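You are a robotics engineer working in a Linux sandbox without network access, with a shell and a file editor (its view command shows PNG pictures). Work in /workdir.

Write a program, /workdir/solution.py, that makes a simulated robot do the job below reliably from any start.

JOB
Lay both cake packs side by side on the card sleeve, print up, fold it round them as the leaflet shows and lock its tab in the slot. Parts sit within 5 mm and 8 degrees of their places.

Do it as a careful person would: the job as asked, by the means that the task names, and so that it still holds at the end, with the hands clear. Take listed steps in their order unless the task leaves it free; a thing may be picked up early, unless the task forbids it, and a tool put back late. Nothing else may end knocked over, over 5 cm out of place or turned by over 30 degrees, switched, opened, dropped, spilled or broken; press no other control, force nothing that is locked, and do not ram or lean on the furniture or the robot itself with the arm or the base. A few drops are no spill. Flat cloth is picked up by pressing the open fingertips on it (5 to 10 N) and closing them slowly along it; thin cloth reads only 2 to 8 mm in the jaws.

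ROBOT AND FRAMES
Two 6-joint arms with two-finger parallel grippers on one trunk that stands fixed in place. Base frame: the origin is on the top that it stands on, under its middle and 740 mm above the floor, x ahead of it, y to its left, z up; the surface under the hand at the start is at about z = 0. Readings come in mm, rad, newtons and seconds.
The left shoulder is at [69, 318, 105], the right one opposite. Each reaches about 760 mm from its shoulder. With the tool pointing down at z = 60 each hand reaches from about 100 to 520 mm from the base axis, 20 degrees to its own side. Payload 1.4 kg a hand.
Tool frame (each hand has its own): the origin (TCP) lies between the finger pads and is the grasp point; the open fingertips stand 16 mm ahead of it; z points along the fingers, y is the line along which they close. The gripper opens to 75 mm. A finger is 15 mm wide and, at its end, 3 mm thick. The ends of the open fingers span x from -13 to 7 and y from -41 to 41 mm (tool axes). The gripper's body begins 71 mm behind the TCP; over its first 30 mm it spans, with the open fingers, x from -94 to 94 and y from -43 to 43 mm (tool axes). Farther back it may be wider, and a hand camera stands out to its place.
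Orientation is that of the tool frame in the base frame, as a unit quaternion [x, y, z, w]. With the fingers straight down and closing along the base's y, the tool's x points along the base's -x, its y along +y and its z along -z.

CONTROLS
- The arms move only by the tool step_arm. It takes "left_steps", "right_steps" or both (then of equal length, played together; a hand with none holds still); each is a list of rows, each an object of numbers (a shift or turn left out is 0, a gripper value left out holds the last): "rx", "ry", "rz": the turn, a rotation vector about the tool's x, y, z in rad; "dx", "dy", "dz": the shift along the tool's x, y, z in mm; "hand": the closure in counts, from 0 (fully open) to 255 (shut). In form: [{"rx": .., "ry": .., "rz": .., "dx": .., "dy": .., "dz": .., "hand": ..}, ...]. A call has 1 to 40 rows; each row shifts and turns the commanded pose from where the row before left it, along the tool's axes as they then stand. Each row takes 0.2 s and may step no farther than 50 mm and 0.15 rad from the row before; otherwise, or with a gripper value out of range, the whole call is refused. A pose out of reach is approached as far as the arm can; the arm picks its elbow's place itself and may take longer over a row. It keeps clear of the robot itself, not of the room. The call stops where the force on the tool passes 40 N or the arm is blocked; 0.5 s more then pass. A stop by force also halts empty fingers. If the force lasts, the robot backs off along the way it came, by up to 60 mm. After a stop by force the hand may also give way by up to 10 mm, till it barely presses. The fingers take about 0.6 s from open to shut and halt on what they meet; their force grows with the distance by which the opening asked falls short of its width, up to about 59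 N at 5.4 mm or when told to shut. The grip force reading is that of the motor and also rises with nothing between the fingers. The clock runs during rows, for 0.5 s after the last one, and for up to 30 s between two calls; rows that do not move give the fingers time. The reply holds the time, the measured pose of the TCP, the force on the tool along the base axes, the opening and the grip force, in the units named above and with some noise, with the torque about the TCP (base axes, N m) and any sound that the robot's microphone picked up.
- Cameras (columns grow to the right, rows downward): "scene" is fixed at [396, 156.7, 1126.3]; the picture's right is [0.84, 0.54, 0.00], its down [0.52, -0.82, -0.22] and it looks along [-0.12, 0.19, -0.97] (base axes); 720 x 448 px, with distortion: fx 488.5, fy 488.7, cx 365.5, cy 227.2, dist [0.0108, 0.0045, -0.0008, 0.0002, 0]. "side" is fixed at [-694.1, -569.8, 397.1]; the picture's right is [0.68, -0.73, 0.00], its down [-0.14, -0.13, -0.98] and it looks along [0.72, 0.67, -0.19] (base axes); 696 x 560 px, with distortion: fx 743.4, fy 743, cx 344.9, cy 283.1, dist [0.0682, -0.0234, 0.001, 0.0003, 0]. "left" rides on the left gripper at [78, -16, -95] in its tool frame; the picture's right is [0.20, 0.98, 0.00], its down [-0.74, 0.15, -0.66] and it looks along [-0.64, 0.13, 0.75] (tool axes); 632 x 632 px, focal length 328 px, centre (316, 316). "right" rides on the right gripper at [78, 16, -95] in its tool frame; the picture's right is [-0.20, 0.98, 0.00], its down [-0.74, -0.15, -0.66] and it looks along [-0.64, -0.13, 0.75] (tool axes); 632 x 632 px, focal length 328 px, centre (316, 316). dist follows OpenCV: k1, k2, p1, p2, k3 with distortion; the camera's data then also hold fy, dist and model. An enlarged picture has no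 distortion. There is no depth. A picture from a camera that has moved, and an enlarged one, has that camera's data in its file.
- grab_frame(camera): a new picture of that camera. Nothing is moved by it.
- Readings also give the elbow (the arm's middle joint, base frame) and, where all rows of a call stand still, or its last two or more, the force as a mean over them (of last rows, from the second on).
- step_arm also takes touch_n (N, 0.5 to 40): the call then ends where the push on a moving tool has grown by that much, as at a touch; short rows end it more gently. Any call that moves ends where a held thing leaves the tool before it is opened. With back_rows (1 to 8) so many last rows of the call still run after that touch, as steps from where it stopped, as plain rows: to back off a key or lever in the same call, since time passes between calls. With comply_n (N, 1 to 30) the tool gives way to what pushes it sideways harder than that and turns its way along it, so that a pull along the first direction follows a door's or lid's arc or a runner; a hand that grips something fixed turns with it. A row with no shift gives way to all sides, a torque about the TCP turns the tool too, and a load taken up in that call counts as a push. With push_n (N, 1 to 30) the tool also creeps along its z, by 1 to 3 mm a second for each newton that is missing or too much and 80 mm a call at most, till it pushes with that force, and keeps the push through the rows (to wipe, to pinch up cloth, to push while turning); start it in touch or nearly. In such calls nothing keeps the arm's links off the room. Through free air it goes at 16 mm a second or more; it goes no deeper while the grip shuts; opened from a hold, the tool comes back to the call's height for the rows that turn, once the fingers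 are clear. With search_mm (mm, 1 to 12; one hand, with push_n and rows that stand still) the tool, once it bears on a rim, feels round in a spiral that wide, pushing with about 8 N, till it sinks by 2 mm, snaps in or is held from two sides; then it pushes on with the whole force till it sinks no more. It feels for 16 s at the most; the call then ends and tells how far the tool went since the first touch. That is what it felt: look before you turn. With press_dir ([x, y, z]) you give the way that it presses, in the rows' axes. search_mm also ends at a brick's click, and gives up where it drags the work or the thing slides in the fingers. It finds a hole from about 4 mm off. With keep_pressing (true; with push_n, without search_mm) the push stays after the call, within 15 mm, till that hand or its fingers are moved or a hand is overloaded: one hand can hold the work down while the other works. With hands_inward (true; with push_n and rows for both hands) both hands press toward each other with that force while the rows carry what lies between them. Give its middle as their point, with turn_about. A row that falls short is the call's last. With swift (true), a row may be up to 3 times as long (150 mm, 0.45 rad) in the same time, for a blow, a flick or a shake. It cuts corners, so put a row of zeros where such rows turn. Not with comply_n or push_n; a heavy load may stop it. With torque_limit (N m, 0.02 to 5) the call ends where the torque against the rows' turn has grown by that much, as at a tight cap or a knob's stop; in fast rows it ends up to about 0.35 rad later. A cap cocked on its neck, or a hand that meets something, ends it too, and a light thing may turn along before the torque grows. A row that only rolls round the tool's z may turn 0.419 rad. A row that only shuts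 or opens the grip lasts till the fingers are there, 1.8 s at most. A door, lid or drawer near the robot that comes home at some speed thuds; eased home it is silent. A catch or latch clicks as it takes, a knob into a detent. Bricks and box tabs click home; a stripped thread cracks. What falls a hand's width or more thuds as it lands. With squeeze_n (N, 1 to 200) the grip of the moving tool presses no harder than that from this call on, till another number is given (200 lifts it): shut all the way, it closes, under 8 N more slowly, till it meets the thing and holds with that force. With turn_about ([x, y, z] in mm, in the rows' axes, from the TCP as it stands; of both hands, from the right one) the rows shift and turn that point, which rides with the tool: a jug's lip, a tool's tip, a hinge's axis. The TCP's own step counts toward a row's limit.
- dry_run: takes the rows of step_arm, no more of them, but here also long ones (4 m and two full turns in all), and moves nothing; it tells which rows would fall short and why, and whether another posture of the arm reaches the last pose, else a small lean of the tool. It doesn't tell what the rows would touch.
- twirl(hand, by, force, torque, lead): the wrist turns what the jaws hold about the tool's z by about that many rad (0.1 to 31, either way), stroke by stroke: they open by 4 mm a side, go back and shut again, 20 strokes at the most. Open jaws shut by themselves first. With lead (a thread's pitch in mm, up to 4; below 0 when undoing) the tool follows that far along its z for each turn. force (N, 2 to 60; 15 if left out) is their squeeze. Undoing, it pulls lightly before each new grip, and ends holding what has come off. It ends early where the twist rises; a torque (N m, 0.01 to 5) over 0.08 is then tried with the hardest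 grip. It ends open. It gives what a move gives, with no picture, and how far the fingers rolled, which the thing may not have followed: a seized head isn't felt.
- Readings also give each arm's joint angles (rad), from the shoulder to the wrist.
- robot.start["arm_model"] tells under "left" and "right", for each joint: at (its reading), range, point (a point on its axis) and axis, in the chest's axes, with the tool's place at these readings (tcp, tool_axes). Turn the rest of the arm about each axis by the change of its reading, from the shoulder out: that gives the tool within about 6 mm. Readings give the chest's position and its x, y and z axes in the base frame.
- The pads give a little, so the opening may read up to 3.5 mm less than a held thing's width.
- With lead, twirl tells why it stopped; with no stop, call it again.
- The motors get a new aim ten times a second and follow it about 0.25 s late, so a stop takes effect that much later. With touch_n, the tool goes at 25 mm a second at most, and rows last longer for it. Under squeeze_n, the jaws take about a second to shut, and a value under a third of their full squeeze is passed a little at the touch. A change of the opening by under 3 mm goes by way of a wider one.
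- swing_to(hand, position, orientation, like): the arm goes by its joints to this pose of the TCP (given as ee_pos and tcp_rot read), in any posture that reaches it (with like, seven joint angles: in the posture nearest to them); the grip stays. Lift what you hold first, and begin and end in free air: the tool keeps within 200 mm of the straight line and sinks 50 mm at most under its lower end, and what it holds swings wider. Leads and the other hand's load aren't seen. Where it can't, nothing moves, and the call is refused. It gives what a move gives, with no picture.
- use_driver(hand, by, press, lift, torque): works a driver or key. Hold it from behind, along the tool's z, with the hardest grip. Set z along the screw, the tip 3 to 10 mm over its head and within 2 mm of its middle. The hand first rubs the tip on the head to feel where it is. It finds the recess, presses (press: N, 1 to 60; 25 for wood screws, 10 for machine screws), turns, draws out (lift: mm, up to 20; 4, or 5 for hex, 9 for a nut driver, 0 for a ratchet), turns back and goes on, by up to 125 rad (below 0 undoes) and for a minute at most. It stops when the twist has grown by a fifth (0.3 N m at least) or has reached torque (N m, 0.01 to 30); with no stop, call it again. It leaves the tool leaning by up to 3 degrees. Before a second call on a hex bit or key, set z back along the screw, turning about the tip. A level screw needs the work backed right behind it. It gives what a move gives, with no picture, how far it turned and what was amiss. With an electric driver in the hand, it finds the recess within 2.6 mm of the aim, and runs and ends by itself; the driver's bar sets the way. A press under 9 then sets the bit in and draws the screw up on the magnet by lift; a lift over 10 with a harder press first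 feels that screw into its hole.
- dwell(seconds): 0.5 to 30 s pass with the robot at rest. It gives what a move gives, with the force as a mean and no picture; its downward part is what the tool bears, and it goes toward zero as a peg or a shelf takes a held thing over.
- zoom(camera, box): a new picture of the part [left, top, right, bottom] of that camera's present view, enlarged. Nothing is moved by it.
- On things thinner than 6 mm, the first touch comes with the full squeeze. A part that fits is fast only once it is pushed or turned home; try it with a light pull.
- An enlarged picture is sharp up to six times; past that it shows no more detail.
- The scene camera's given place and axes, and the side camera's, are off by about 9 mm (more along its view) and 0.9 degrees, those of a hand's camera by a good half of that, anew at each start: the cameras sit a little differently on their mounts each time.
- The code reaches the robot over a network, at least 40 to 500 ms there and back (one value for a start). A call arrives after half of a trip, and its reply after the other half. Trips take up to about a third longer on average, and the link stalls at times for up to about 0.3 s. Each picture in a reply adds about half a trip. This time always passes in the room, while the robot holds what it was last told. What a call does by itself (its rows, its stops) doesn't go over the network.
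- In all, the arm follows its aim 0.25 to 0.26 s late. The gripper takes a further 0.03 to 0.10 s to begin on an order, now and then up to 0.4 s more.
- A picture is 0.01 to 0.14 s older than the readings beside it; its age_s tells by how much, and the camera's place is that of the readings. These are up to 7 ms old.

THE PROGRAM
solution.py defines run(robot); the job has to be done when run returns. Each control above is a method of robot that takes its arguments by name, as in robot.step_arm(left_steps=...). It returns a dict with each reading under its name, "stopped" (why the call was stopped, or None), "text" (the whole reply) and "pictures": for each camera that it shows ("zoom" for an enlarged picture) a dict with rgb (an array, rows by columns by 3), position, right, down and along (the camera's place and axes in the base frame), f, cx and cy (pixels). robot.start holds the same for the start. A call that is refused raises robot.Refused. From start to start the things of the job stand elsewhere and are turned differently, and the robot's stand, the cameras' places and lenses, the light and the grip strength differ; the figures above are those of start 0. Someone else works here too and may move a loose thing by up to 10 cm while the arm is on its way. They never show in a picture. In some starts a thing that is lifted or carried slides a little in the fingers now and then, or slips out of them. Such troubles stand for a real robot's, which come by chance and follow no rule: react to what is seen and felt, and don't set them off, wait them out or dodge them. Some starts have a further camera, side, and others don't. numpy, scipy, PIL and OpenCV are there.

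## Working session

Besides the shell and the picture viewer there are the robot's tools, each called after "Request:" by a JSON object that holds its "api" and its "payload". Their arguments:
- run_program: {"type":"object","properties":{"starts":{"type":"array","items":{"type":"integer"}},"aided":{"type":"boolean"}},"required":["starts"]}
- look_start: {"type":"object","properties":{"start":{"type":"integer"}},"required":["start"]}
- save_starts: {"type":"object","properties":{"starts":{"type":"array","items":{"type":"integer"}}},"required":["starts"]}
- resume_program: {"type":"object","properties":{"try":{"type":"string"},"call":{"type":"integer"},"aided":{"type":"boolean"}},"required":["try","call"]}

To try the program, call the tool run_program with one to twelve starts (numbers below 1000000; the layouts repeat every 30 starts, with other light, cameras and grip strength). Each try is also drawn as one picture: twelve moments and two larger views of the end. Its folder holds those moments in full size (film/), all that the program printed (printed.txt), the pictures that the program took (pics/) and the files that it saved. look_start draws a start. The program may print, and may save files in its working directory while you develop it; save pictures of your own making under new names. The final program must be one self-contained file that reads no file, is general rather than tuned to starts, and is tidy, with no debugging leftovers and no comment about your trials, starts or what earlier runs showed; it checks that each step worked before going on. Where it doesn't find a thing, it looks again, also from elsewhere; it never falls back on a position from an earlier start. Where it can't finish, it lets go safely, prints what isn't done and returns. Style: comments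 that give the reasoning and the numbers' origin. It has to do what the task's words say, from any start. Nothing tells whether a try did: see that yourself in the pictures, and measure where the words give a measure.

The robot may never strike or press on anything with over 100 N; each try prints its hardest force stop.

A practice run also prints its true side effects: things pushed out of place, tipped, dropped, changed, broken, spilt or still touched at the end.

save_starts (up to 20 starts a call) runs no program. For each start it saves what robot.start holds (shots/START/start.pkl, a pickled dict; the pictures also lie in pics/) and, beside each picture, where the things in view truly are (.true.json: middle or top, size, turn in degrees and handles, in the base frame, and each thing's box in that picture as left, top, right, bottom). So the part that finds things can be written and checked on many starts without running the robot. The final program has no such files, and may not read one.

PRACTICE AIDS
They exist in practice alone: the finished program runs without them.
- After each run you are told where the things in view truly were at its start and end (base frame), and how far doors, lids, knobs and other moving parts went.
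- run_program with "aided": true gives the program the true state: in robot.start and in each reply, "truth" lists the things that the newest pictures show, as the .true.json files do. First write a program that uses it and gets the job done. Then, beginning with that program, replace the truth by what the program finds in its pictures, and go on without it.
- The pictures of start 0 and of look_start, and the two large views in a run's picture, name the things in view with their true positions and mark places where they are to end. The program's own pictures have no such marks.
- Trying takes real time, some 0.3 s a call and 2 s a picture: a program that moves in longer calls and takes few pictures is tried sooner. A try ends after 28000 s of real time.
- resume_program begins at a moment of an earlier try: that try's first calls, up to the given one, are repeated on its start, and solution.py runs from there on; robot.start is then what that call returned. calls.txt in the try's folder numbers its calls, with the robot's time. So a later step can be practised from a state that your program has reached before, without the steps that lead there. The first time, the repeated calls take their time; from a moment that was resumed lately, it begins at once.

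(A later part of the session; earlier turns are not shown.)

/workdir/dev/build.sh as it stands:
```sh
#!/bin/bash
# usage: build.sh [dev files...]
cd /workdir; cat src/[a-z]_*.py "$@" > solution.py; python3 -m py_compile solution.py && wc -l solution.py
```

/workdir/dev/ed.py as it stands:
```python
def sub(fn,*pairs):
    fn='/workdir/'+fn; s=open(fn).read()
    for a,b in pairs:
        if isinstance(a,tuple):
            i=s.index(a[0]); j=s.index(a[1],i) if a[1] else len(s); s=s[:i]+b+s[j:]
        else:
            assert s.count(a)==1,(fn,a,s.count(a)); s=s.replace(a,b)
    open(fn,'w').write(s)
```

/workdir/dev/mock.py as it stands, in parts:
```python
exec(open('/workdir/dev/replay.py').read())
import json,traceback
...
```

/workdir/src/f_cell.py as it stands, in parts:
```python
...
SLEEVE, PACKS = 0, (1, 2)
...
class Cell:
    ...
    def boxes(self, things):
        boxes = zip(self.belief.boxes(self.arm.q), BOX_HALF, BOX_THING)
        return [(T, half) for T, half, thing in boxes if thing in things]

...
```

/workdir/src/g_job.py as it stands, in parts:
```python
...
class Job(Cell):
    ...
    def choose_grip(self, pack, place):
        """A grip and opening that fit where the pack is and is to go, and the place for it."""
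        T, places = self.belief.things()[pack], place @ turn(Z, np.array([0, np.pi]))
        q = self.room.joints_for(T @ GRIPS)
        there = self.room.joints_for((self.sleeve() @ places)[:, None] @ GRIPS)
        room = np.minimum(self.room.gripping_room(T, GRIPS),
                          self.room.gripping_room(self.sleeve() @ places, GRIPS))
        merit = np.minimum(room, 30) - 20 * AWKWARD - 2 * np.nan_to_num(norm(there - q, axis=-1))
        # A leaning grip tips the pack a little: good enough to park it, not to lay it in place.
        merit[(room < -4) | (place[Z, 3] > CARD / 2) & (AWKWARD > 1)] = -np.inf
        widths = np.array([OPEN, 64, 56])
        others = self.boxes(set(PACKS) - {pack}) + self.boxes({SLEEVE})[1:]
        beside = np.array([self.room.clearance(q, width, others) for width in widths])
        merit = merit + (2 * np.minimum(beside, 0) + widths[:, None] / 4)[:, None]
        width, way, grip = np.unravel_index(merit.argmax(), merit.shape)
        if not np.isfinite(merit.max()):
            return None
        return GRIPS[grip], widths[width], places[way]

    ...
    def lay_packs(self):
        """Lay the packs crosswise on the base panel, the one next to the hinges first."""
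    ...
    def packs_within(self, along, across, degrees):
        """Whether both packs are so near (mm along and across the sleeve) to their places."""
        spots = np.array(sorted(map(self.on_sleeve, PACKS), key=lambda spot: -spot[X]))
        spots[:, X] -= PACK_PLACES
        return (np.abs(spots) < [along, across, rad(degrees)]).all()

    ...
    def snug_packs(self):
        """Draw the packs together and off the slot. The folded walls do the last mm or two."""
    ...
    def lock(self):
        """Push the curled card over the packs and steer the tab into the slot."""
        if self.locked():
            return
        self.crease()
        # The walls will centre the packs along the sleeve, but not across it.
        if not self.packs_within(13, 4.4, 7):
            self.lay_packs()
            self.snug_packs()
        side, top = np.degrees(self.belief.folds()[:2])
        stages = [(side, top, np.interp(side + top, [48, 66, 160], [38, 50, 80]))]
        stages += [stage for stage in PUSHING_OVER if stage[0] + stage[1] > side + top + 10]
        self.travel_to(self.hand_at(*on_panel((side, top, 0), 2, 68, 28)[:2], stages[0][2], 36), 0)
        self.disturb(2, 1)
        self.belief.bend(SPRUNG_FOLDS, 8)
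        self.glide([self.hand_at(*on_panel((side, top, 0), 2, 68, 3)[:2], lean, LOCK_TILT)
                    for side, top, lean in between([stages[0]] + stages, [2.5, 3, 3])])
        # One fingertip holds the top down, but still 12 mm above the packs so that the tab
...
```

Request:
{"api": "run_program", "payload": {"starts": [21,16,23,25,26,27,28,29,36,37,38,41], "aided": true}}

```text
start 21: the program ran to its end; ended at 456 s after 219 calls; force stops 0; side effects: none; picture: runs/047_start21/film.png
truly, at the start (base frame, mm): card sleeve middle [134.0, 188.0, 1.0], turned -92.0 degrees; cake pack middle [221.0, 357.0, 20.0], turned 124.0 degrees; cake pack middle [279.0, 547.0, 20.0], turned -89.0 degrees; card sleeve tab wall middle [127.0, -43.0, 8.0], turned to 20.0 degrees (shut 90.0, open 0.0); twin pack leaflet middle [425.0, 227.0, 133.0], turned -94.0 degrees; card sleeve top panel middle [129.0, 31.0, 1.0], turned to -0.0 degrees (shut 90.0, open 0.0)
truly, at the end (base frame, mm): card sleeve middle [159.0, 599.0, 1.0], turned 178.0 degrees; cake pack middle [175.0, 600.0, 22.0], turned -92.0 degrees; cake pack middle [125.0, 602.0, 22.0], turned -93.0 degrees; card sleeve side wall middle [96.0, 602.0, 23.0], turned to 84.1 degrees (shut 90.0, open 0.0); card sleeve top panel middle [147.0, 600.0, 44.0], turned to 95.7 degrees (shut 90.0, open 0.0); card sleeve tab wall middle [203.0, 598.0, 23.0], turned to 84.4 degrees (shut 90.0, open 0.0)
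truly, parts that move: card sleeve tab wall turns from 90 (shut) to 0 (open) degrees: 20 at the start, 19.7 to 138.3 on the way, 84.4 at the end; card sleeve top panel turns from 90 (shut) to 0 (open) degrees: -0 at the start, -0.1 to 95.7 on the way, 95.7 at the end; card sleeve side wall turns from 90 (shut) to 0 (open) degrees: -0 at the start, -0.1 to 95.7 on the way, 84.1 at the end
Setback: left hand out of reach, approached as far as the arm can: row 35 (row 35: the arm would meet the robot's body;
Both packs are in the sleeve, and its tab is locked.
END 219 calls 742s T[159 599 178] f[84, 96, 84] P(-16.0,-1.6,22/90) P(34.1,-1.8,22/89) | B[160 597 178] f[84 96 83] P(-15.8,-2.0,22/90) P(34.2,-1.7,22/89)

start 16: the program ran to its end; ended at 408 s after 211 calls; force stops 0; side effects: none; picture: runs/047_start16/film.png
truly, at the start (base frame, mm): card sleeve middle [266.0, 244.0, 1.0], turned -150.0 degrees; cake pack middle [323.0, 477.0, 20.0], turned -58.0 degrees; cake pack middle [594.0, 417.0, 20.0], turned 93.0 degrees; twin pack leaflet middle [459.0, 61.0, 133.0], turned -121.0 degrees; card sleeve side wall middle [195.0, 203.0, 1.0], turned to -0.0 degrees (shut 90.0, open 0.0); card sleeve top panel middle [129.0, 166.0, 1.0], turned to -0.0 degrees (shut 90.0, open 0.0); card sleeve tab wall middle [65.0, 129.0, 8.0], turned to 20.0 degrees (shut 90.0, open 0.0)
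truly, at the end (base frame, mm): card sleeve middle [362.0, 411.0, 1.0], turned 113.0 degrees; cake pack middle [349.0, 443.0, 22.0], turned -157.0 degrees; cake pack middle [367.0, 396.0, 22.0], turned 23.0 degrees; card sleeve tab wall middle [379.0, 370.0, 23.0], turned to 83.5 degrees (shut 90.0, open 0.0); card sleeve top panel middle [358.0, 422.0, 44.0], turned to 96.9 degrees (shut 90.0, open 0.0); twin pack leaflet middle [459.0, 61.0, 133.0], turned -121.0 degrees; card sleeve side wall middle [338.0, 469.0, 23.0], turned to 83.0 degrees (shut 90.0, open 0.0)
truly, parts that move: card sleeve side wall turns from 90 (shut) to 0 (open) degrees: -0 at the start, -0.1 to 93.4 on the way, 83 at the end; card sleeve top panel turns from 90 (shut) to 0 (open) degrees: -0 at the start, -0 to 96.9 on the way, 96.9 at the end; card sleeve tab wall turns from 90 (shut) to 0 (open) degrees: 20 at the start, 19.5 to 138.7 on the way, 83.5 at the end
Both packs are in the sleeve, and its tab is locked.
END 211 calls 651s T[362 411 113] f[83, 97, 84] P(34.5,-0.5,22/90) P(-15.8,1.3,22/90) | B[364 407 113] f[83 97 84] P(-14.6,0.6,22/90) P(34.7,-0.3,22/90)

start 23: the program ran to its end; ended at 512 s after 207 calls; force stops 0; side effects: none; picture: runs/047_start23/film.png
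truly, at the start (base frame, mm): card sleeve middle [162.0, 171.0, 1.0], turned -178.0 degrees; cake pack middle [233.0, 328.0, 20.0], turned -167.0 degrees; cake pack middle [371.0, 417.0, 20.0], turned -95.0 degrees; twin pack leaflet middle [416.0, 67.0, 133.0], turned -147.0 degrees; card sleeve side wall middle [80.0, 168.0, 1.0], turned to -0.0 degrees (shut 90.0, open 0.0); card sleeve top panel middle [5.0, 166.0, 1.0], turned to -0.0 degrees (shut 90.0, open 0.0)
truly, at the end (base frame, mm): card sleeve middle [485.0, 494.0, 1.0], turned 127.0 degrees; cake pack middle [496.0, 483.0, 22.0], turned -143.0 degrees; cake pack middle [465.0, 522.0, 22.0], turned -143.0 degrees; card sleeve top panel middle [478.0, 504.0, 44.0], turned to 96.9 degrees (shut 90.0, open 0.0); card sleeve side wall middle [447.0, 544.0, 23.0], turned to 83.0 degrees (shut 90.0, open 0.0); card sleeve tab wall middle [511.0, 459.0, 23.0], turned to 83.3 degrees (shut 90.0, open 0.0); twin pack leaflet middle [416.0, 67.0, 133.0], turned -147.0 degrees
truly, parts that move: card sleeve side wall turns from 90 (shut) to 0 (open) degrees: -0 at the start, -0.1 to 91.5 on the way, 83 at the end; card sleeve top panel turns from 90 (shut) to 0 (open) degrees: -0 at the start, -0.2 to 96.9 on the way, 96.9 at the end; card sleeve tab wall turns from 90 (shut) to 0 (open) degrees: 20 at the start, 19.5 to 140.5 on the way, 83.3 at the end
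Both packs are in the sleeve, and its tab is locked.
END 207 calls 778s T[485 494 127] f[83, 97, 83] P(-15.4,-2.2,22/90) P(34.4,-0.9,22/90) | B[502 479 126] f[83 97 84] P(35.1,-1.0,22/90) P(-14.9,-3.0,22/90)

start 25: the program ran to its end; ended at 531 s after 251 calls; force stops 0; side effects: none; picture: runs/047_start25/film.png
truly, at the start (base frame, mm): card sleeve middle [128.0, 188.0, 1.0], turned -169.0 degrees; cake pack middle [286.0, 320.0, 20.0], turned 121.0 degrees; cake pack middle [371.0, 451.0, 20.0], turned 163.0 degrees; twin pack leaflet middle [414.0, 54.0, 133.0], turned -119.0 degrees; card sleeve side wall middle [47.0, 172.0, 1.0], turned to -0.0 degrees (shut 90.0, open 0.0)
truly, at the end (base frame, mm): card sleeve middle [449.0, 539.0, 1.0], turned 128.0 degrees; cake pack middle [456.0, 525.0, 22.0], turned -142.0 degrees; cake pack middle [427.0, 565.0, 22.0], turned -142.0 degrees; card sleeve top panel middle [442.0, 548.0, 44.0], turned to 96.2 degrees (shut 90.0, open 0.0); card sleeve tab wall middle [477.0, 505.0, 23.0], turned to 84.3 degrees (shut 90.0, open 0.0); card sleeve side wall middle [410.0, 589.0, 23.0], turned to 83.6 degrees (shut 90.0, open 0.0); twin pack leaflet middle [414.0, 54.0, 133.0], turned -119.0 degrees
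truly, parts that move: card sleeve side wall turns from 90 (shut) to 0 (open) degrees: -0 at the start, -0.1 to 94.3 on the way, 83.6 at the end; card sleeve top panel turns from 90 (shut) to 0 (open) degrees: -0 at the start, -0.1 to 96.2 on the way, 96.2 at the end; card sleeve tab wall turns from 90 (shut) to 0 (open) degrees: 20 at the start, 19.4 to 137.8 on the way, 84.3 at the end
Setback: the fingers came down on something
Setback: the arm finds no free way
Setback: the arm finds no free way
Both packs are in the sleeve, and its tab is locked.
END 251 calls 874s T[449 539 128] f[84, 96, 84] P(-15.3,3.1,22/90) P(34.0,1.3,22/90) | B[443 532 129] f[84 96 85] P(-15.4,3.0,22/90) P(34.6,0.8,22/90)

start 26: the program ran to its end; ended at 383 s after 188 calls; force stops 0; side effects: none; picture: runs/047_start26/film.png
truly, at the start (base frame, mm): card sleeve middle [254.0, 256.0, 1.0], turned -133.0 degrees; cake pack middle [336.0, 441.0, 20.0], turned -1.0 degrees; cake pack middle [455.0, 540.0, 20.0], turned 152.0 degrees; twin pack leaflet middle [395.0, 62.0, 133.0], turned -121.0 degrees; card sleeve side wall middle [197.0, 196.0, 1.0], turned to -0.0 degrees (shut 90.0, open 0.0); card sleeve top panel middle [145.0, 142.0, 1.0], turned to -0.0 degrees (shut 90.0, open 0.0); card sleeve tab wall middle [95.0, 88.0, 8.0], turned to 20.0 degrees (shut 90.0, open 0.0)
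truly, at the end (base frame, mm): card sleeve middle [361.0, 449.0, 1.0], turned 117.0 degrees; cake pack middle [368.0, 434.0, 22.0], turned 26.0 degrees; cake pack middle [347.0, 480.0, 22.0], turned -154.0 degrees; card sleeve tab wall middle [381.0, 409.0, 23.0], turned to 84.6 degrees (shut 90.0, open 0.0); card sleeve top panel middle [356.0, 458.0, 44.0], turned to 95.4 degrees (shut 90.0, open 0.0); twin pack leaflet middle [395.0, 62.0, 133.0], turned -121.0 degrees; card sleeve side wall middle [333.0, 505.0, 23.0], turned to 84.5 degrees (shut 90.0, open 0.0)
truly, parts that move: card sleeve side wall turns from 90 (shut) to 0 (open) degrees: -0 at the start, -0 to 95.5 on the way, 84.5 at the end; card sleeve top panel turns from 90 (shut) to 0 (open) degrees: -0 at the start, -0.1 to 95.4 on the way, 95.4 at the end; card sleeve tab wall turns from 90 (shut) to 0 (open) degrees: 20 at the start, 19.6 to 138.2 on the way, 84.6 at the end
Both packs are in the sleeve, and its tab is locked.
END 188 calls 628s T[361 449 117] f[84, 95, 85] P(-16.5,0.6,22/89) P(34.0,-1.6,22/89) | B[375 449 117] f[84 96 84] P(34.6,-1.8,22/89) P(-15.1,-0.4,22/89)

start 27: the program ran to its end; ended at 339 s after 152 calls; force stops 0; side effects: none; picture: runs/047_start27/film.png
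truly, at the start (base frame, mm): card sleeve middle [234.0, 221.0, 1.0], turned 25.0 degrees; cake pack middle [258.0, 422.0, 20.0], turned -37.0 degrees; cake pack middle [453.0, 461.0, 20.0], turned -9.0 degrees; card sleeve top panel middle [377.0, 288.0, 1.0], turned to -0.0 degrees (shut 90.0, open 0.0); card sleeve side wall middle [309.0, 256.0, 1.0], turned to -0.0 degrees (shut 90.0, open 0.0); card sleeve tab wall middle [443.0, 319.0, 8.0], turned to 20.0 degrees (shut 90.0, open 0.0); twin pack leaflet middle [516.0, 129.0, 133.0], turned -121.0 degrees
truly, at the end (base frame, mm): card sleeve middle [396.0, 431.0, 1.0], turned 111.0 degrees; cake pack middle [384.0, 463.0, 22.0], turned 21.0 degrees; cake pack middle [400.0, 416.0, 22.0], turned -159.0 degrees; twin pack leaflet middle [516.0, 129.0, 133.0], turned -121.0 degrees; card sleeve tab wall middle [412.0, 390.0, 23.0], turned to 84.2 degrees (shut 90.0, open 0.0); card sleeve top panel middle [391.0, 442.0, 44.0], turned to 95.9 degrees (shut 90.0, open 0.0); card sleeve side wall middle [373.0, 490.0, 23.0], turned to 83.9 degrees (shut 90.0, open 0.0)
truly, parts that move: card sleeve top panel turns from 90 (shut) to 0 (open) degrees: -0 at the start, -0.1 to 96 on the way, 95.9 at the end; card sleeve side wall turns from 90 (shut) to 0 (open) degrees: -0 at the start, -0 to 93.4 on the way, 83.9 at the end; card sleeve tab wall turns from 90 (shut) to 0 (open) degrees: 20 at the start, 20 to 137.9 on the way, 84.2 at the end
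Both packs are in the sleeve, and its tab is locked.
END 152 calls 560s T[396 431 111] f[84, 96, 84] P(34.2,-0.3,22/90) P(-15.4,1.6,22/90) | B[403 424 112] f[84 96 83] P(-15.9,1.1,22/90) P(34.2,-1.2,22/90)

start 28: the program ran to its end; ended at 501 s after 245 calls; force stops 0; side effects: none; picture: runs/047_start28/film.png
truly, at the start (base frame, mm): card sleeve middle [269.0, 204.0, 1.0], turned -171.0 degrees; cake pack middle [425.0, 391.0, 20.0], turned -15.0 degrees; cake pack middle [441.0, 572.0, 20.0], turned 146.0 degrees; twin pack leaflet middle [338.0, -20.0, 133.0], turned -142.0 degrees; card sleeve side wall middle [188.0, 191.0, 1.0], turned to -0.0 degrees (shut 90.0, open 0.0); card sleeve top panel middle [113.0, 179.0, 1.0], turned to -0.0 degrees (shut 90.0, open 0.0); card sleeve tab wall middle [41.0, 167.0, 8.0], turned to 20.0 degrees (shut 90.0, open 0.0)
truly, at the end (base frame, mm): card sleeve middle [386.0, 427.0, 1.0], turned 120.0 degrees; cake pack middle [394.0, 411.0, 22.0], turned 31.0 degrees; cake pack middle [370.0, 455.0, 22.0], turned -149.0 degrees; twin pack leaflet middle [338.0, -20.0, 133.0], turned -142.0 degrees; card sleeve top panel middle [382.0, 434.0, 44.0], turned to 91.1 degrees (shut 90.0, open 0.0); card sleeve side wall middle [355.0, 480.0, 23.0], turned to 88.8 degrees (shut 90.0, open 0.0); card sleeve tab wall middle [409.0, 388.0, 23.0], turned to 88.9 degrees (shut 90.0, open 0.0)
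truly, parts that move: card sleeve side wall turns from 90 (shut) to 0 (open) degrees: -0 at the start, -0 to 97.9 on the way, 88.8 at the end; card sleeve top panel turns from 90 (shut) to 0 (open) degrees: -0 at the start, -0.1 to 91.1 on the way, 91.1 at the end; card sleeve tab wall turns from 90 (shut) to 0 (open) degrees: 20 at the start, 19.6 to 139.3 on the way, 88.9 at the end
Both packs are in the sleeve, and its tab is locked.
END 245 calls 800s T[386 427 120] f[89, 91, 89] P(-17.9,1.1,22/91) P(32.2,-0.1,22/91) | B[404 427 120] f[89 91 90] P(31.7,-1.5,22/90) P(-18.6,1.2,22/90)

start 29: the program ran to its end; ended at 428 s after 183 calls; force stops 0; side effects: none; picture: runs/047_start29/film.png
truly, at the start (base frame, mm): card sleeve middle [228.0, 286.0, 1.0], turned -135.0 degrees; cake pack middle [390.0, 533.0, 20.0], turned 119.0 degrees; cake pack middle [517.0, 381.0, 20.0], turned 135.0 degrees; twin pack leaflet middle [391.0, 76.0, 133.0], turned -137.0 degrees; card sleeve side wall middle [170.0, 228.0, 1.0], turned to -0.0 degrees (shut 90.0, open 0.0)
truly, at the end (base frame, mm): card sleeve middle [440.0, 507.0, 1.0], turned 123.0 degrees; cake pack middle [448.0, 491.0, 22.0], turned 33.0 degrees; cake pack middle [422.0, 534.0, 22.0], turned -147.0 degrees; card sleeve tab wall middle [464.0, 469.0, 23.0], turned to 86.9 degrees (shut 90.0, open 0.0); card sleeve top panel middle [434.0, 515.0, 44.0], turned to 93.9 degrees (shut 90.0, open 0.0); card sleeve side wall middle [406.0, 559.0, 23.0], turned to 85.9 degrees (shut 90.0, open 0.0); twin pack leaflet middle [391.0, 76.0, 133.0], turned -137.0 degrees
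truly, parts that move: card sleeve side wall turns from 90 (shut) to 0 (open) degrees: -0 at the start, -0 to 94.2 on the way, 85.9 at the end; card sleeve top panel turns from 90 (shut) to 0 (open) degrees: -0 at the start, -0.1 to 93.9 on the way, 93.9 at the end; card sleeve tab wall turns from 90 (shut) to 0 (open) degrees: 20 at the start, 19.6 to 138.3 on the way, 86.9 at the end
Both packs are in the sleeve, and its tab is locked.
END 183 calls 666s T[440 507 123] f[86, 94, 87] P(-17.8,2.0,22/90) P(32.4,0.4,22/90) | B[445 498 123] f[86 94 87] P(-16.4,0.9,22/89) P(33.5,-0.7,22/89)

start 36: the program ran to its end; ended at 502 s after 240 calls; force stops 0; side effects: none; picture: runs/047_start36/film.png
truly, at the start (base frame, mm): card sleeve middle [128.0, 173.0, 1.0], turned 151.0 degrees; cake pack middle [243.0, 302.0, 20.0], turned 51.0 degrees; cake pack middle [396.0, 431.0, 20.0], turned 111.0 degrees; twin pack leaflet middle [428.0, 34.0, 133.0], turned -130.0 degrees; card sleeve top panel middle [-10.0, 249.0, 1.0], turned to -0.0 degrees (shut 90.0, open 0.0); card sleeve tab wall middle [-75.0, 285.0, 8.0], turned to 20.0 degrees (shut 90.0, open 0.0); card sleeve side wall middle [55.0, 213.0, 1.0], turned to -0.0 degrees (shut 90.0, open 0.0)
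truly, at the end (base frame, mm): card sleeve middle [435.0, 490.0, 1.0], turned 126.0 degrees; cake pack middle [445.0, 476.0, 22.0], turned 36.0 degrees; cake pack middle [416.0, 516.0, 22.0], turned 36.0 degrees; twin pack leaflet middle [428.0, 34.0, 133.0], turned -130.0 degrees
truly, parts that move: card sleeve top panel turns from 90 (shut) to 0 (open) degrees: -0 at the start, -0.3 to 94.1 on the way, 94.1 at the end; card sleeve tab wall turns from 90 (shut) to 0 (open) degrees: 20 at the start, 19.4 to 140.6 on the way, 86.8 at the end; card sleeve side wall turns from 90 (shut) to 0 (open) degrees: -0 at the start, -0.1 to 95.5 on the way, 85.8 at the end
Both packs are in the sleeve, and its tab is locked.
END 240 calls 795s T[435 490 126] f[86, 94, 87] P(-17.2,0.1,22/90) P(32.2,0.1,22/90) | B[427 486 126] f[85 95 86] P(-16.3,-0.8,22/90) P(33.6,-0.0,22/90)

start 37: the program ran to its end; ended at 487 s after 222 calls; force stops 0; side effects: none; picture: runs/047_start37/film.png
truly, at the start (base frame, mm): card sleeve middle [228.0, 298.0, 1.0], turned -139.0 degrees; cake pack middle [355.0, 376.0, 20.0], turned -132.0 degrees; cake pack middle [304.0, 477.0, 20.0], turned 171.0 degrees; card sleeve side wall middle [166.0, 244.0, 1.0], turned to -0.0 degrees (shut 90.0, open 0.0); card sleeve top panel middle [109.0, 194.0, 1.0], turned to -0.0 degrees (shut 90.0, open 0.0); twin pack leaflet middle [455.0, 112.0, 133.0], turned -140.0 degrees; card sleeve tab wall middle [54.0, 146.0, 8.0], turned to 20.0 degrees (shut 90.0, open 0.0)
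truly, at the end (base frame, mm): card sleeve middle [457.0, 520.0, 1.0], turned 126.0 degrees; cake pack middle [438.0, 543.0, 22.0], turned -144.0 degrees; cake pack middle [467.0, 503.0, 22.0], turned -144.0 degrees; card sleeve side wall middle [421.0, 569.0, 23.0], turned to 89.7 degrees (shut 90.0, open 0.0); card sleeve top panel middle [452.0, 526.0, 45.0], turned to 90.2 degrees (shut 90.0, open 0.0); card sleeve tab wall middle [484.0, 482.0, 23.0], turned to 89.8 degrees (shut 90.0, open 0.0); twin pack leaflet middle [455.0, 112.0, 133.0], turned -140.0 degrees
truly, parts that move: card sleeve side wall turns from 90 (shut) to 0 (open) degrees: -0 at the start, -0.1 to 100.4 on the way, 89.7 at the end; card sleeve top panel turns from 90 (shut) to 0 (open) degrees: -0 at the start, -0.2 to 90.2 on the way, 90.2 at the end; card sleeve tab wall turns from 90 (shut) to 0 (open) degrees: 20 at the start, 19.4 to 139 on the way, 89.8 at the end
Both packs are in the sleeve, and its tab is locked.
END 222 calls 762s T[457 520 126] f[90, 90, 90] P(29.8,1.9,22/90) P(-19.6,1.9,22/90) | B[467 511 125] f[89 91 89] P(30.9,1.0,22/90) P(-19.6,0.5,22/90)

start 38: the program ran to its end; ended at 410 s after 215 calls; force stops 0; side effects: none; picture: runs/047_start38/film.png
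truly, at the start (base frame, mm): card sleeve middle [200.0, 241.0, 1.0], turned -107.0 degrees; cake pack middle [395.0, 307.0, 20.0], turned 55.0 degrees; cake pack middle [434.0, 450.0, 20.0], turned 152.0 degrees; card sleeve tab wall middle [132.0, 20.0, 8.0], turned to 20.0 degrees (shut 90.0, open 0.0); twin pack leaflet middle [438.0, 64.0, 133.0], turned -147.0 degrees; card sleeve side wall middle [176.0, 162.0, 1.0], turned to -0.0 degrees (shut 90.0, open 0.0); card sleeve top panel middle [153.0, 90.0, 1.0], turned to -0.0 degrees (shut 90.0, open 0.0)
truly, at the end (base frame, mm): card sleeve middle [439.0, 503.0, 1.0], turned 137.0 degrees; cake pack middle [449.0, 490.0, 22.0], turned 47.0 degrees; cake pack middle [414.0, 525.0, 22.0], turned -133.0 degrees; card sleeve side wall middle [394.0, 546.0, 23.0], turned to 83.6 degrees (shut 90.0, open 0.0); card sleeve top panel middle [431.0, 511.0, 44.0], turned to 96.2 degrees (shut 90.0, open 0.0); twin pack leaflet middle [438.0, 64.0, 133.0], turned -147.0 degrees; card sleeve tab wall middle [471.0, 473.0, 23.0], turned to 84.4 degrees (shut 90.0, open 0.0)
truly, parts that move: card sleeve tab wall turns from 90 (shut) to 0 (open) degrees: 20 at the start, 19.5 to 138.1 on the way, 84.4 at the end; card sleeve side wall turns from 90 (shut) to 0 (open) degrees: -0 at the start, -0 to 95.7 on the way, 83.6 at the end; card sleeve top panel turns from 90 (shut) to 0 (open) degrees: -0 at the start, -0.1 to 96.2 on the way, 96.2 at the end
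Both packs are in the sleeve, and its tab is locked.
END 215 calls 658s T[439 503 137] f[84, 96, 84] P(-16.2,2.7,22/90) P(33.3,1.0,22/90) | B[445 495 136] f[84 96 85] P(34.2,0.7,22/90) P(-15.6,1.8,22/90)

start 41: the program ran to its end; ended at 441 s after 225 calls; force stops 0; side effects: none; picture: runs/047_start41/film.png
truly, at the start (base frame, mm): card sleeve middle [201.0, 391.0, 1.0], turned -87.0 degrees; cake pack middle [434.0, 418.0, 20.0], turned 125.0 degrees; cake pack middle [571.0, 410.0, 20.0], turned -53.0 degrees; card sleeve side wall middle [205.0, 309.0, 1.0], turned to -0.0 degrees (shut 90.0, open 0.0); twin pack leaflet middle [324.0, 27.0, 133.0], turned -130.0 degrees; card sleeve top panel middle [209.0, 233.0, 1.0], turned to -0.0 degrees (shut 90.0, open 0.0); card sleeve tab wall middle [212.0, 160.0, 8.0], turned to 20.0 degrees (shut 90.0, open 0.0)
truly, at the end (base frame, mm): card sleeve middle [436.0, 509.0, 1.0], turned 139.0 degrees; cake pack middle [411.0, 528.0, 22.0], turned -131.0 degrees; cake pack middle [449.0, 494.0, 22.0], turned 49.0 degrees; card sleeve tab wall middle [471.0, 479.0, 23.0], turned to 88.0 degrees (shut 90.0, open 0.0); card sleeve top panel middle [430.0, 514.0, 44.0], turned to 92.2 degrees (shut 90.0, open 0.0); card sleeve side wall middle [390.0, 549.0, 23.0], turned to 87.7 degrees (shut 90.0, open 0.0); twin pack leaflet middle [324.0, 27.0, 133.0], turned -130.0 degrees
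truly, parts that move: card sleeve side wall turns from 90 (shut) to 0 (open) degrees: -0 at the start, -0.1 to 95.6 on the way, 87.7 at the end; card sleeve top panel turns from 90 (shut) to 0 (open) degrees: -0 at the start, -0.1 to 92.2 on the way, 92.2 at the end; card sleeve tab wall turns from 90 (shut) to 0 (open) degrees: 20 at the start, 19.5 to 138.6 on the way, 88 at the end
Both packs are in the sleeve, and its tab is locked.
END 225 calls 723s T[436 509 139] f[88, 92, 88] P(31.3,2.1,22/90) P(-19.7,2.8,22/90) | B[439 511 140] f[87 93 87] P(32.2,1.4,22/90) P(-15.3,2.2,22/90)
```

```bash
cd /workdir; grep -n -B14 -A22 "came down" runs/047_start25/log.txt | grep -v "travel miss" | cut -c1-210 | head -70; grep -h restate runs/047_*/log.txt | awk '{printf "%s>%s ", $3,$5}'
```

```text
225-191 dbg ('pinched', 0) B[228.4  -0.4  21.9] A[229.3  -0.4  21. ] w1.3 miss4.5 FNone T[445 539 129] f[0, 1, 40] P(-15.4,4.8,22/89) P(39.7,1.3,22/89)
226-204 dbg ('creased', 0) B[109.2   0.2 151.1] A[110.2   0.2 152. ] w1.3 miss2.5 FNone T[449 539 129] f[46, 22, 66] P(-15.3,3.4,22/90) P(34.7,1.5,22/90)
227-206 > see_folds [679s]
229-208 see hand [0, 1, 2] ok[0, 1, 2] no[] [97 47 52]/[103  47  63] 0.4s jump[ 2.1  2.7 -0.2] B[443 533 130] f[44 20 66] P(-15.5,4.6,22/89) P(29.4,1.9,22/89)
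230-        T[449 539 129] f[43, 20, 66] P(-15.3,3.4,22/90) P(34.7,1.5,22/90)
231-208 < see_folds B[31.6 46.1 80.2] A[ 63.6 -10.3 117.9] w75.0 miss1.6 FNone T[449 539 129] f[43, 20, 66] P(-15.3,3.4,22/90) P(34.7,1.5,22/90)
232-208 < crease B[31.6 46.1 80.2] A[ 63.6 -10.3 117.9] w75.0 miss1.6 FNone T[449 539 129] f[43, 20, 66] P(-15.3,3.4,22/90) P(34.7,1.5,22/90)
233-208 > lay_packs [690s]
234-208 > pick_up [690s]
236-210 see hand [0, 1, 2] ok[0, 1, 2] no[] [31 57 64]/[31 57 64] 0.7s jump[-0.6  0.2  0.7] B[443 534 130] f[44 20 66] P(-15.8,4.8,22/89) P(33.9,1.8,22/89)
237-        T[449 539 129] f[43, 20, 66] P(-15.3,3.4,22/90) P(34.7,1.5,22/90)
238-212 settle 4.5 -> 1.0 in 1
239:Setback: the fingers came down on something
240-213 > let_go [703s]
241-215 < let_go B[ 0.2 10.9 65.7] A[64.  10.1 66. ] w63.8 miss6.4 F[-0.4, -0.6, -0.2] T[452 537 129] f[43, 20, 66] P(-15.4,4.8,22/90) P(34.7,1.5,22/90)
242-Setback: the arm finds no free way
243-215 > let_go [725s]
244-217 < let_go B[ -4.3  15.4 113.3] A[ 67.5  15.  113.5] w71.8 miss3.8 F[-1.2, -0.5, -1.2] T[452 537 129] f[43, 20, 66] P(-15.4,4.8,22/90) P(34.7,1.5,22/90)
245-Setback: the arm finds no free way
246-217 > let_go [758s]
247-219 < let_go B[ -2.7  45.5 144.6] A[ 72.2  45.1 144.8] w74.9 miss3.8 F[1.7, 0.8, 0.5] T[452 537 129] f[43, 20, 66] P(-15.4,4.8,22/90) P(34.7,1.5,22/90)
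249-221 see hand [0, 1, 2] ok[0, 1, 2] no[] [117  65  64]/[122  65  64] 0.6s jump[6.6 0.6 0.8] B[448 529 129] f[41 21 66] P(-15.8,4.3,22/90) P(34.9,1.8,22/90)
250-        T[452 537 129] f[43, 20, 66] P(-15.4,4.8,22/90) P(34.7,1.5,22/90)
251-221 > lock [782s]
252-221 > crease [782s]
253-221 < crease B[-17.7  42.5 172.1] A[ 55.9  28.6 174.3] w74.9 miss2.4 FNone T[452 537 129] f[43, 20, 66] P(-15.4,4.8,22/90) P(34.7,1.5,22/90)
255-225 settle 3.3 -> 1.3 in 1
256-230 > tuck_in [815s]
257-231 see hand [0, 1, 2] ok[0, 1, 2] no[] [103  19  28]/[109  21  29] 0.4s jump[-1.9 -0.4  1.8] B[447 529 129] f[85 86 81] P(-18.2,4.0,22/90) P(32.3,1.6,22/90)
258-        T[452 537 129] f[85, 86, 83] P(-18.9,3.7,22/90) P(31.1,1.8,22/90)
259-231 dbg tab [-54.4  19.2 -46.5] true [-53.7  18.3] B[-52.7   0.3  37.1] A[-8.9 -0.2 59.6] w49.2 miss2.6 FNone T[452 537 129] f[85, 86, 83] P(-18.9,3.7,22/90) P(31.1,1.8,22/90)
260-233 see hand [0, 1, 2] ok[0, 1, 2] no[] [104  17  26]/[108  18  29] 0.4s jump[-0.5 -0.5 -0. ] B[446 529 129] f[85 91 81] P(-18.1,3.6,22/90) P(32.1,1.3,22/90)
261-        T[452 537 129] f[85, 91, 82] P(-18.2,4.5,22/90) P(31.1,1.8,22/90)
3.6>3.5 6.2>6.1 0.0>2.9 3.9>2.8 6.8>1.2 4.9>4.5 3.7>3.9 4.7>3.3 4.0>3.8 5.9>6.0 5.4>3.3 4.0>2.9 5.1>3.0 4.3>4.3 4.0>1.5 3.9>3.0 3.5>3.1 3.6>2.6 5.5>4.9 5.0>5.0 5.4>3.9 4.2>3.1 4.5>3.7 3.9>4.1 5.8>2.4 4.3>4.3 3.8>3.7 3.5>2.9 4.1>4.2 5.2>5.2 4.0>3.8 3.9>1.1 3.9>3.9 6.1>6.0 
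```

```bash
cd /workdir; grep -v "travel miss" runs/047_start25/log.txt | sed -n '150,200p' | cut -c1-210; cat > dev/packs.sh <<'EOF'
for d in "$@"; do echo "$(basename $d): lay $(grep '< lay_packs' $d/log.txt | head -1 | grep -o 'P(.*') | snug $(grep '< snug_packs' $d/log.txt | head -1| grep -o 'P(.*') | crease $(grep -m1 '< crease' $d/log.txt | grep -o 'f\[.*') | end $(grep '^END' $d/log.txt | sed 's/|.*//' | grep -o 'P(.*') picks $(grep -c '> pick_up' $d/log.txt)"; done | sed 's/,22\//\//g'
EOF
bash dev/packs.sh runs/047_*
```

```text
132 settle 1.9 -> 1.9 in 0
134 < pick_up B[-32.3 136.6  45.4] A[-5.1 95.6 44.9] w49.2 miss4.1 F[0.0, 0.0, -1.8] T[448 538 129] f[0, 0, 19] P(-67.0,258.9,20/169) P(-18.7,116.8,41/34 tilt1)
136 restate 4.0 -> 2.9
137 see hand [0, 1, 2] ok[0, 2] no[] [104   0  72]/[104   0  72] 0.6s jump[-1.9  0.3 -0.2] B[440 531 130] f[ 0  0 19] P(-67.0,259.8,20/168) P(36.1,1.0,39/90)
        T[448 538 129] f[0, 0, 19] P(-67.0,258.9,20/169) P(39.5,2.7,42/91 tilt1)
141 settle 3.7 -> 1.9 in 3
145 settle 3.3 -> 1.7 in 3
146 > release [508s]
148 < release B[ 4.   1.4 53.4] A[66.1  1.4 53. ] w62.1 miss3.5 F[-1.1, -1.8, -0.7] T[448 538 129] f[0, 0, 19] P(-67.0,258.9,20/169) P(37.5,1.8,22/91)
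149 see hand [0, 1, 2] ok[0, 2] no[] [112   0 104]/[112   0 104] 0.5s jump[0.5 0.9 0.7] B[441 531 129] f[ 0  0 19] P(-66.9,260.3,20/169) P(36.1,0.7,22/90)
        T[448 538 129] f[0, 0, 19] P(-67.0,258.9,20/169) P(37.5,1.8,22/91)
149 > pick_up [514s]
151 see hand [0, 1, 2] ok[1] no[] [  0 105   0]/[  0 105   0] 0.2s jump[0.9 1.3 2.2] B[441 531 129] f[ 0  0 19] P(-66.6,260.4,20/168) P(36.1,0.7,22/90)
        T[448 538 129] f[0, 0, 19] P(-67.0,258.9,20/169) P(37.5,1.8,22/91)
152 settle 2.0 -> 2.0 in 0
154 settle 2.7 -> 1.2 in 1
156 < pick_up B[-71.3 239.9  44.3] A[-61.6 287.9  45. ] w49.0 miss5.7 F[1.2, 0.0, -1.6] T[448 538 129] f[0, 0, 19] P(-65.9,261.8,42/169) P(37.5,1.8,22/91)
158 see hand [0, 1, 2] ok[0, 1, 2] no[] [16 54 43]/[16 55 43] 0.4s jump[-1.9  0.8  1.2] B[441 531 130] f[ 0  0 19] P(-34.3,3.2,42/89) P(36.1,0.8,22/90)
        T[448 538 129] f[0, 0, 19] P(-33.2,5.0,43/90 tilt1) P(37.5,1.8,22/91)
162 settle 3.0 -> 2.0 in 3
165 settle 2.6 -> 0.8 in 2
166 > release [563s]
168 < release B[-46.1  -3.4  55.1] A[ 8.  -2.9 55. ] w54.1 miss2.0 F[-0.9, -1.3, -1.0] T[446 541 129] f[0, 0, 19] P(-20.0,0.7,22/91) P(39.7,1.3,22/90)
169 see hand [0, 1, 2] ok[0, 1, 2] no[] [47 73 50]/[48 73 54] 0.4s jump[-2.3  0.9 -0.7] B[441 533 130] f[ 0  0 19] P(-20.5,0.7,22/90) P(37.1,0.8,22/90)
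        T[446 541 129] f[0, 0, 19] P(-20.0,0.7,22/91) P(39.7,1.3,22/90)
169 < lay_packs B[-48.6  -2.7  54.7] A[ 5.5 -2.2 54.2] w54.1 miss2.0 FNone T[446 541 129] f[0, 0, 19] P(-20.0,0.7,22/91) P(39.7,1.3,22/90)
169 > snug_packs [571s]
171 restate 5.1 -> 3.0
171 > press [576s]
173 settle 3.0 -> 1.3 in 1
175 < press sunk -0.7 B[-30.4   0.5  41.2] A[44.6  0.1 41.4] w75.0 miss0.7 F[-2.9, -1.5, 1.3]
179 see hand [0, 1, 2] ok[0, 1, 2] no[] [95 64 57]/[95 65 58] 0.5s jump[ 1.  -0.1  1.7] B[442 532 129] f[ 0  0 19] P(-17.9,0.4,22/91) P(39.0,0.6,22/90)
        T[446 540 129] f[0, 0, 19] P(-16.4,0.4,22/90) P(39.0,0.5,22/90)
179 < snug_packs B[-53.6  -1.2  58.5] A[19.9 -0.1 73.6] w75.0 miss3.0 FNone T[446 540 129] f[0, 0, 19] P(-16.4,0.4,22/90) P(39.0,0.5,22/90)
179 > lock [593s]
179 > crease [593s]
182 see hand [0] ok[0] no[] [68  0  0]/[70  0  0] 0.2s jump[-4.3 -2.7 -1.4] B[440 532 129] f[ 0  0 19] P(-17.9,0.4,22/91) P(38.9,0.6,22/90)
        T[446 540 129] f[0, 0, 19] P(-16.4,0.4,22/90) P(39.0,0.5,22/90)
182 dbg ('astride', 62) B[258.3  -1.5  32. ] A[275.7  -1.5  12.7] w26.0 miss3.6 FNone T[446 540 129] f[0, 0, 19] P(-16.4,0.4,22/90) P(39.0,0.5,22/90)
186 settle 1.9 -> 3.3 in 3
188 dbg ('astride', 18) B[221.7  -1.5  25.3] A[239.3  -1.6   6.1] w26.0 miss4.3 FNone T[446 540 129] f[0, 0, 20] P(-17.2,1.0,22/90) P(39.0,0.5,22/90)
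191 dbg ('pinched', 0) B[228.4  -0.4  21.9] A[229.3  -0.4  21. ] w1.3 miss4.5 FNone T[445 539 129] f[0, 1, 40] P(-15.4,4.8,22/89) P(39.7,1.3,22/89)
204 dbg ('creased', 0) B[109.2   0.2 151.1] A[110.2   0.2 152. ] w1.3 miss2.5 FNone T[449 539 129] f[46, 22, 66] P(-15.3,3.4,22/90) P(34.7,1.5,22/90)
206 > see_folds [679s]
208 see hand [0, 1, 2] ok[0, 1, 2] no[] [97 47 52]/[103  47  63] 0.4s jump[ 2.1  2.7 -0.2] B[443 533 130] f[44 20 66] P(-15.5,4.6,22/89) P(29.4,1.9,22/89)
        T[449 539 129] f[43, 20, 66] P(-15.3,3.4,22/90) P(34.7,1.5,22/90)
208 < see_folds B[31.6 46.1 80.2] A[ 63.6 -10.3 117.9] w75.0 miss1.6 FNone T[449 539 129] f[43, 20, 66] P(-15.3,3.4,22/90) P(34.7,1.5,22/90)
208 < crease B[31.6 46.1 80.2] A[ 63.6 -10.3 117.9] w75.0 miss1.6 FNone T[449 539 129] f[43, 20, 66] P(-15.3,3.4,22/90) P(34.7,1.5,22/90)
208 > lay_packs [690s]
208 > pick_up [690s]
210 see hand [0, 1, 2] ok[0, 1, 2] no[] [31 57 64]/[31 57 64] 0.7s jump[-0.6  0.2  0.7] B[443 534 130] f[44 20 66] P(-15.8,4.8,22/89) P(33.9,1.8,22/89)
047_start16: lay P(38.5,1.1/90) P(-21.1,1.4/91) | snug P(34.9,0.4/90) P(-18.0,1.1/90) | crease f[36, 27, 64] P(31.8,0.6/90) P(-18.0,1.1/90) | end P(34.5,-0.5/90) P(-15.8,1.3/90)  picks 5
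047_start21: lay P(-23.0,-1.2/90) P(35.1,-0.2/90) | snug P(-20.0,-1.0/90) P(32.1,-0.3/91) | crease f[43, 18, 67] P(-18.0,-0.6/90) P(35.0,0.2/90) | end P(-16.0,-1.6/90) P(34.1,-1.8/89)  picks 4
047_start23: lay P(-20.0,-0.3/90) P(37.2,0.2/89) | snug P(-17.8,-0.7/89) P(33.6,0.3/90) | crease f[41, 25, 67] P(-15.4,-2.2/90) P(34.2,0.5/90) | end P(-15.4,-2.2/90) P(34.4,-0.9/90)  picks 4
047_start25: lay P(-20.0,0.7/91) P(39.7,1.3/90) | snug P(-16.4,0.4/90) P(39.0,0.5/90) | crease f[43, 20, 66] P(-15.3,3.4/90) P(34.7,1.5/90) | end P(-15.3,3.1/90) P(34.0,1.3/90)  picks 3
047_start26: lay P(-21.0,0.2/90) P(37.1,0.8/91) | snug P(-16.6,0.3/91) P(32.6,0.8/91) | crease f[40, 22, 65] P(-18.3,1.5/89) P(33.1,-1.1/88) | end P(-16.5,0.6/89) P(34.0,-1.6/89)  picks 3
047_start27: lay P(38.6,0.2/90) P(-21.2,0.6/91) | snug P(39.9,0.7/91) P(-12.6,0.6/90) | crease f[46, 19, 64] P(34.2,-0.3/90) P(-16.4,2.0/90) | end P(34.2,-0.3/90) P(-15.4,1.6/90)  picks 3
047_start28: lay P(-23.2,2.2/90) P(37.2,-0.2/90) | snug P(-23.2,2.2/90) P(32.2,-0.7/91) | crease f[42, 23, 64] P(-21.0,1.7/92) P(29.5,-0.9/92) | end P(-17.9,1.1/91) P(32.2,-0.1/91)  picks 5
047_start29: lay P(-19.7,1.2/90) P(37.4,0.1/90) | snug P(-16.9,1.8/90) P(35.2,0.4/91) | crease f[41, 23, 65] P(-15.6,1.8/91) P(33.8,0.7/91) | end P(-17.8,2.0/90) P(32.4,0.4/90)  picks 3
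047_start36: lay P(-21.6,0.5/91) P(37.2,0.8/91) | snug P(-21.6,0.5/91) P(33.6,0.9/91) | crease f[43, 22, 64] P(-19.4,0.5/90) P(34.4,-0.3/90) | end P(-17.2,0.1/90) P(32.2,0.1/90)  picks 3
047_start37: lay P(37.0,1.6/89) P(-21.6,0.9/89) | snug P(34.8,1.9/90) P(-21.0,1.7/89) | crease f[46, 18, 66] P(32.8,0.9/90) P(-21.6,0.9/90) | end P(29.8,1.9/90) P(-19.6,1.9/90)  picks 4
047_start38: lay P(-21.8,2.9/90) P(35.4,1.6/90) | snug P(-18.3,2.1/90) P(31.1,0.3/90) | crease f[46, 16, 66] P(-19.1,1.0/91) P(31.1,0.9/90) | end P(-16.2,2.7/90) P(33.3,1.0/90)  picks 4
047_start41: lay P(39.7,0.8/89) P(-19.0,1.7/91) | snug P(36.9,2.3/90) P(-17.5,3.0/93) | crease f[44, 19, 66] P(34.2,1.9/90) P(-16.8,2.6/91) | end P(31.3,2.1/90) P(-19.7,2.8/90)  picks 5
```

```bash
cd /workdir; cat > /tmp/e.py <<'EOF'
import sys; sys.path.insert(0,'/workdir/dev')
from ed import sub
sub('src/g_job.py',
("""        # The walls will centre the packs along the sleeve, but not across it.
        if not self.packs_within(13, 4.4, 7):
            self.lay_packs()
            self.snug_packs()
""",""),
("""        others = self.boxes(set(PACKS) - {pack}) + self.boxes({SLEEVE})[1:]
""","""        others = self.boxes(set(PACKS) - {pack})
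"""))
EOF
python3 /tmp/e.py; dev/build.sh dev/hook.py
```

```text
2215 solution.py
```

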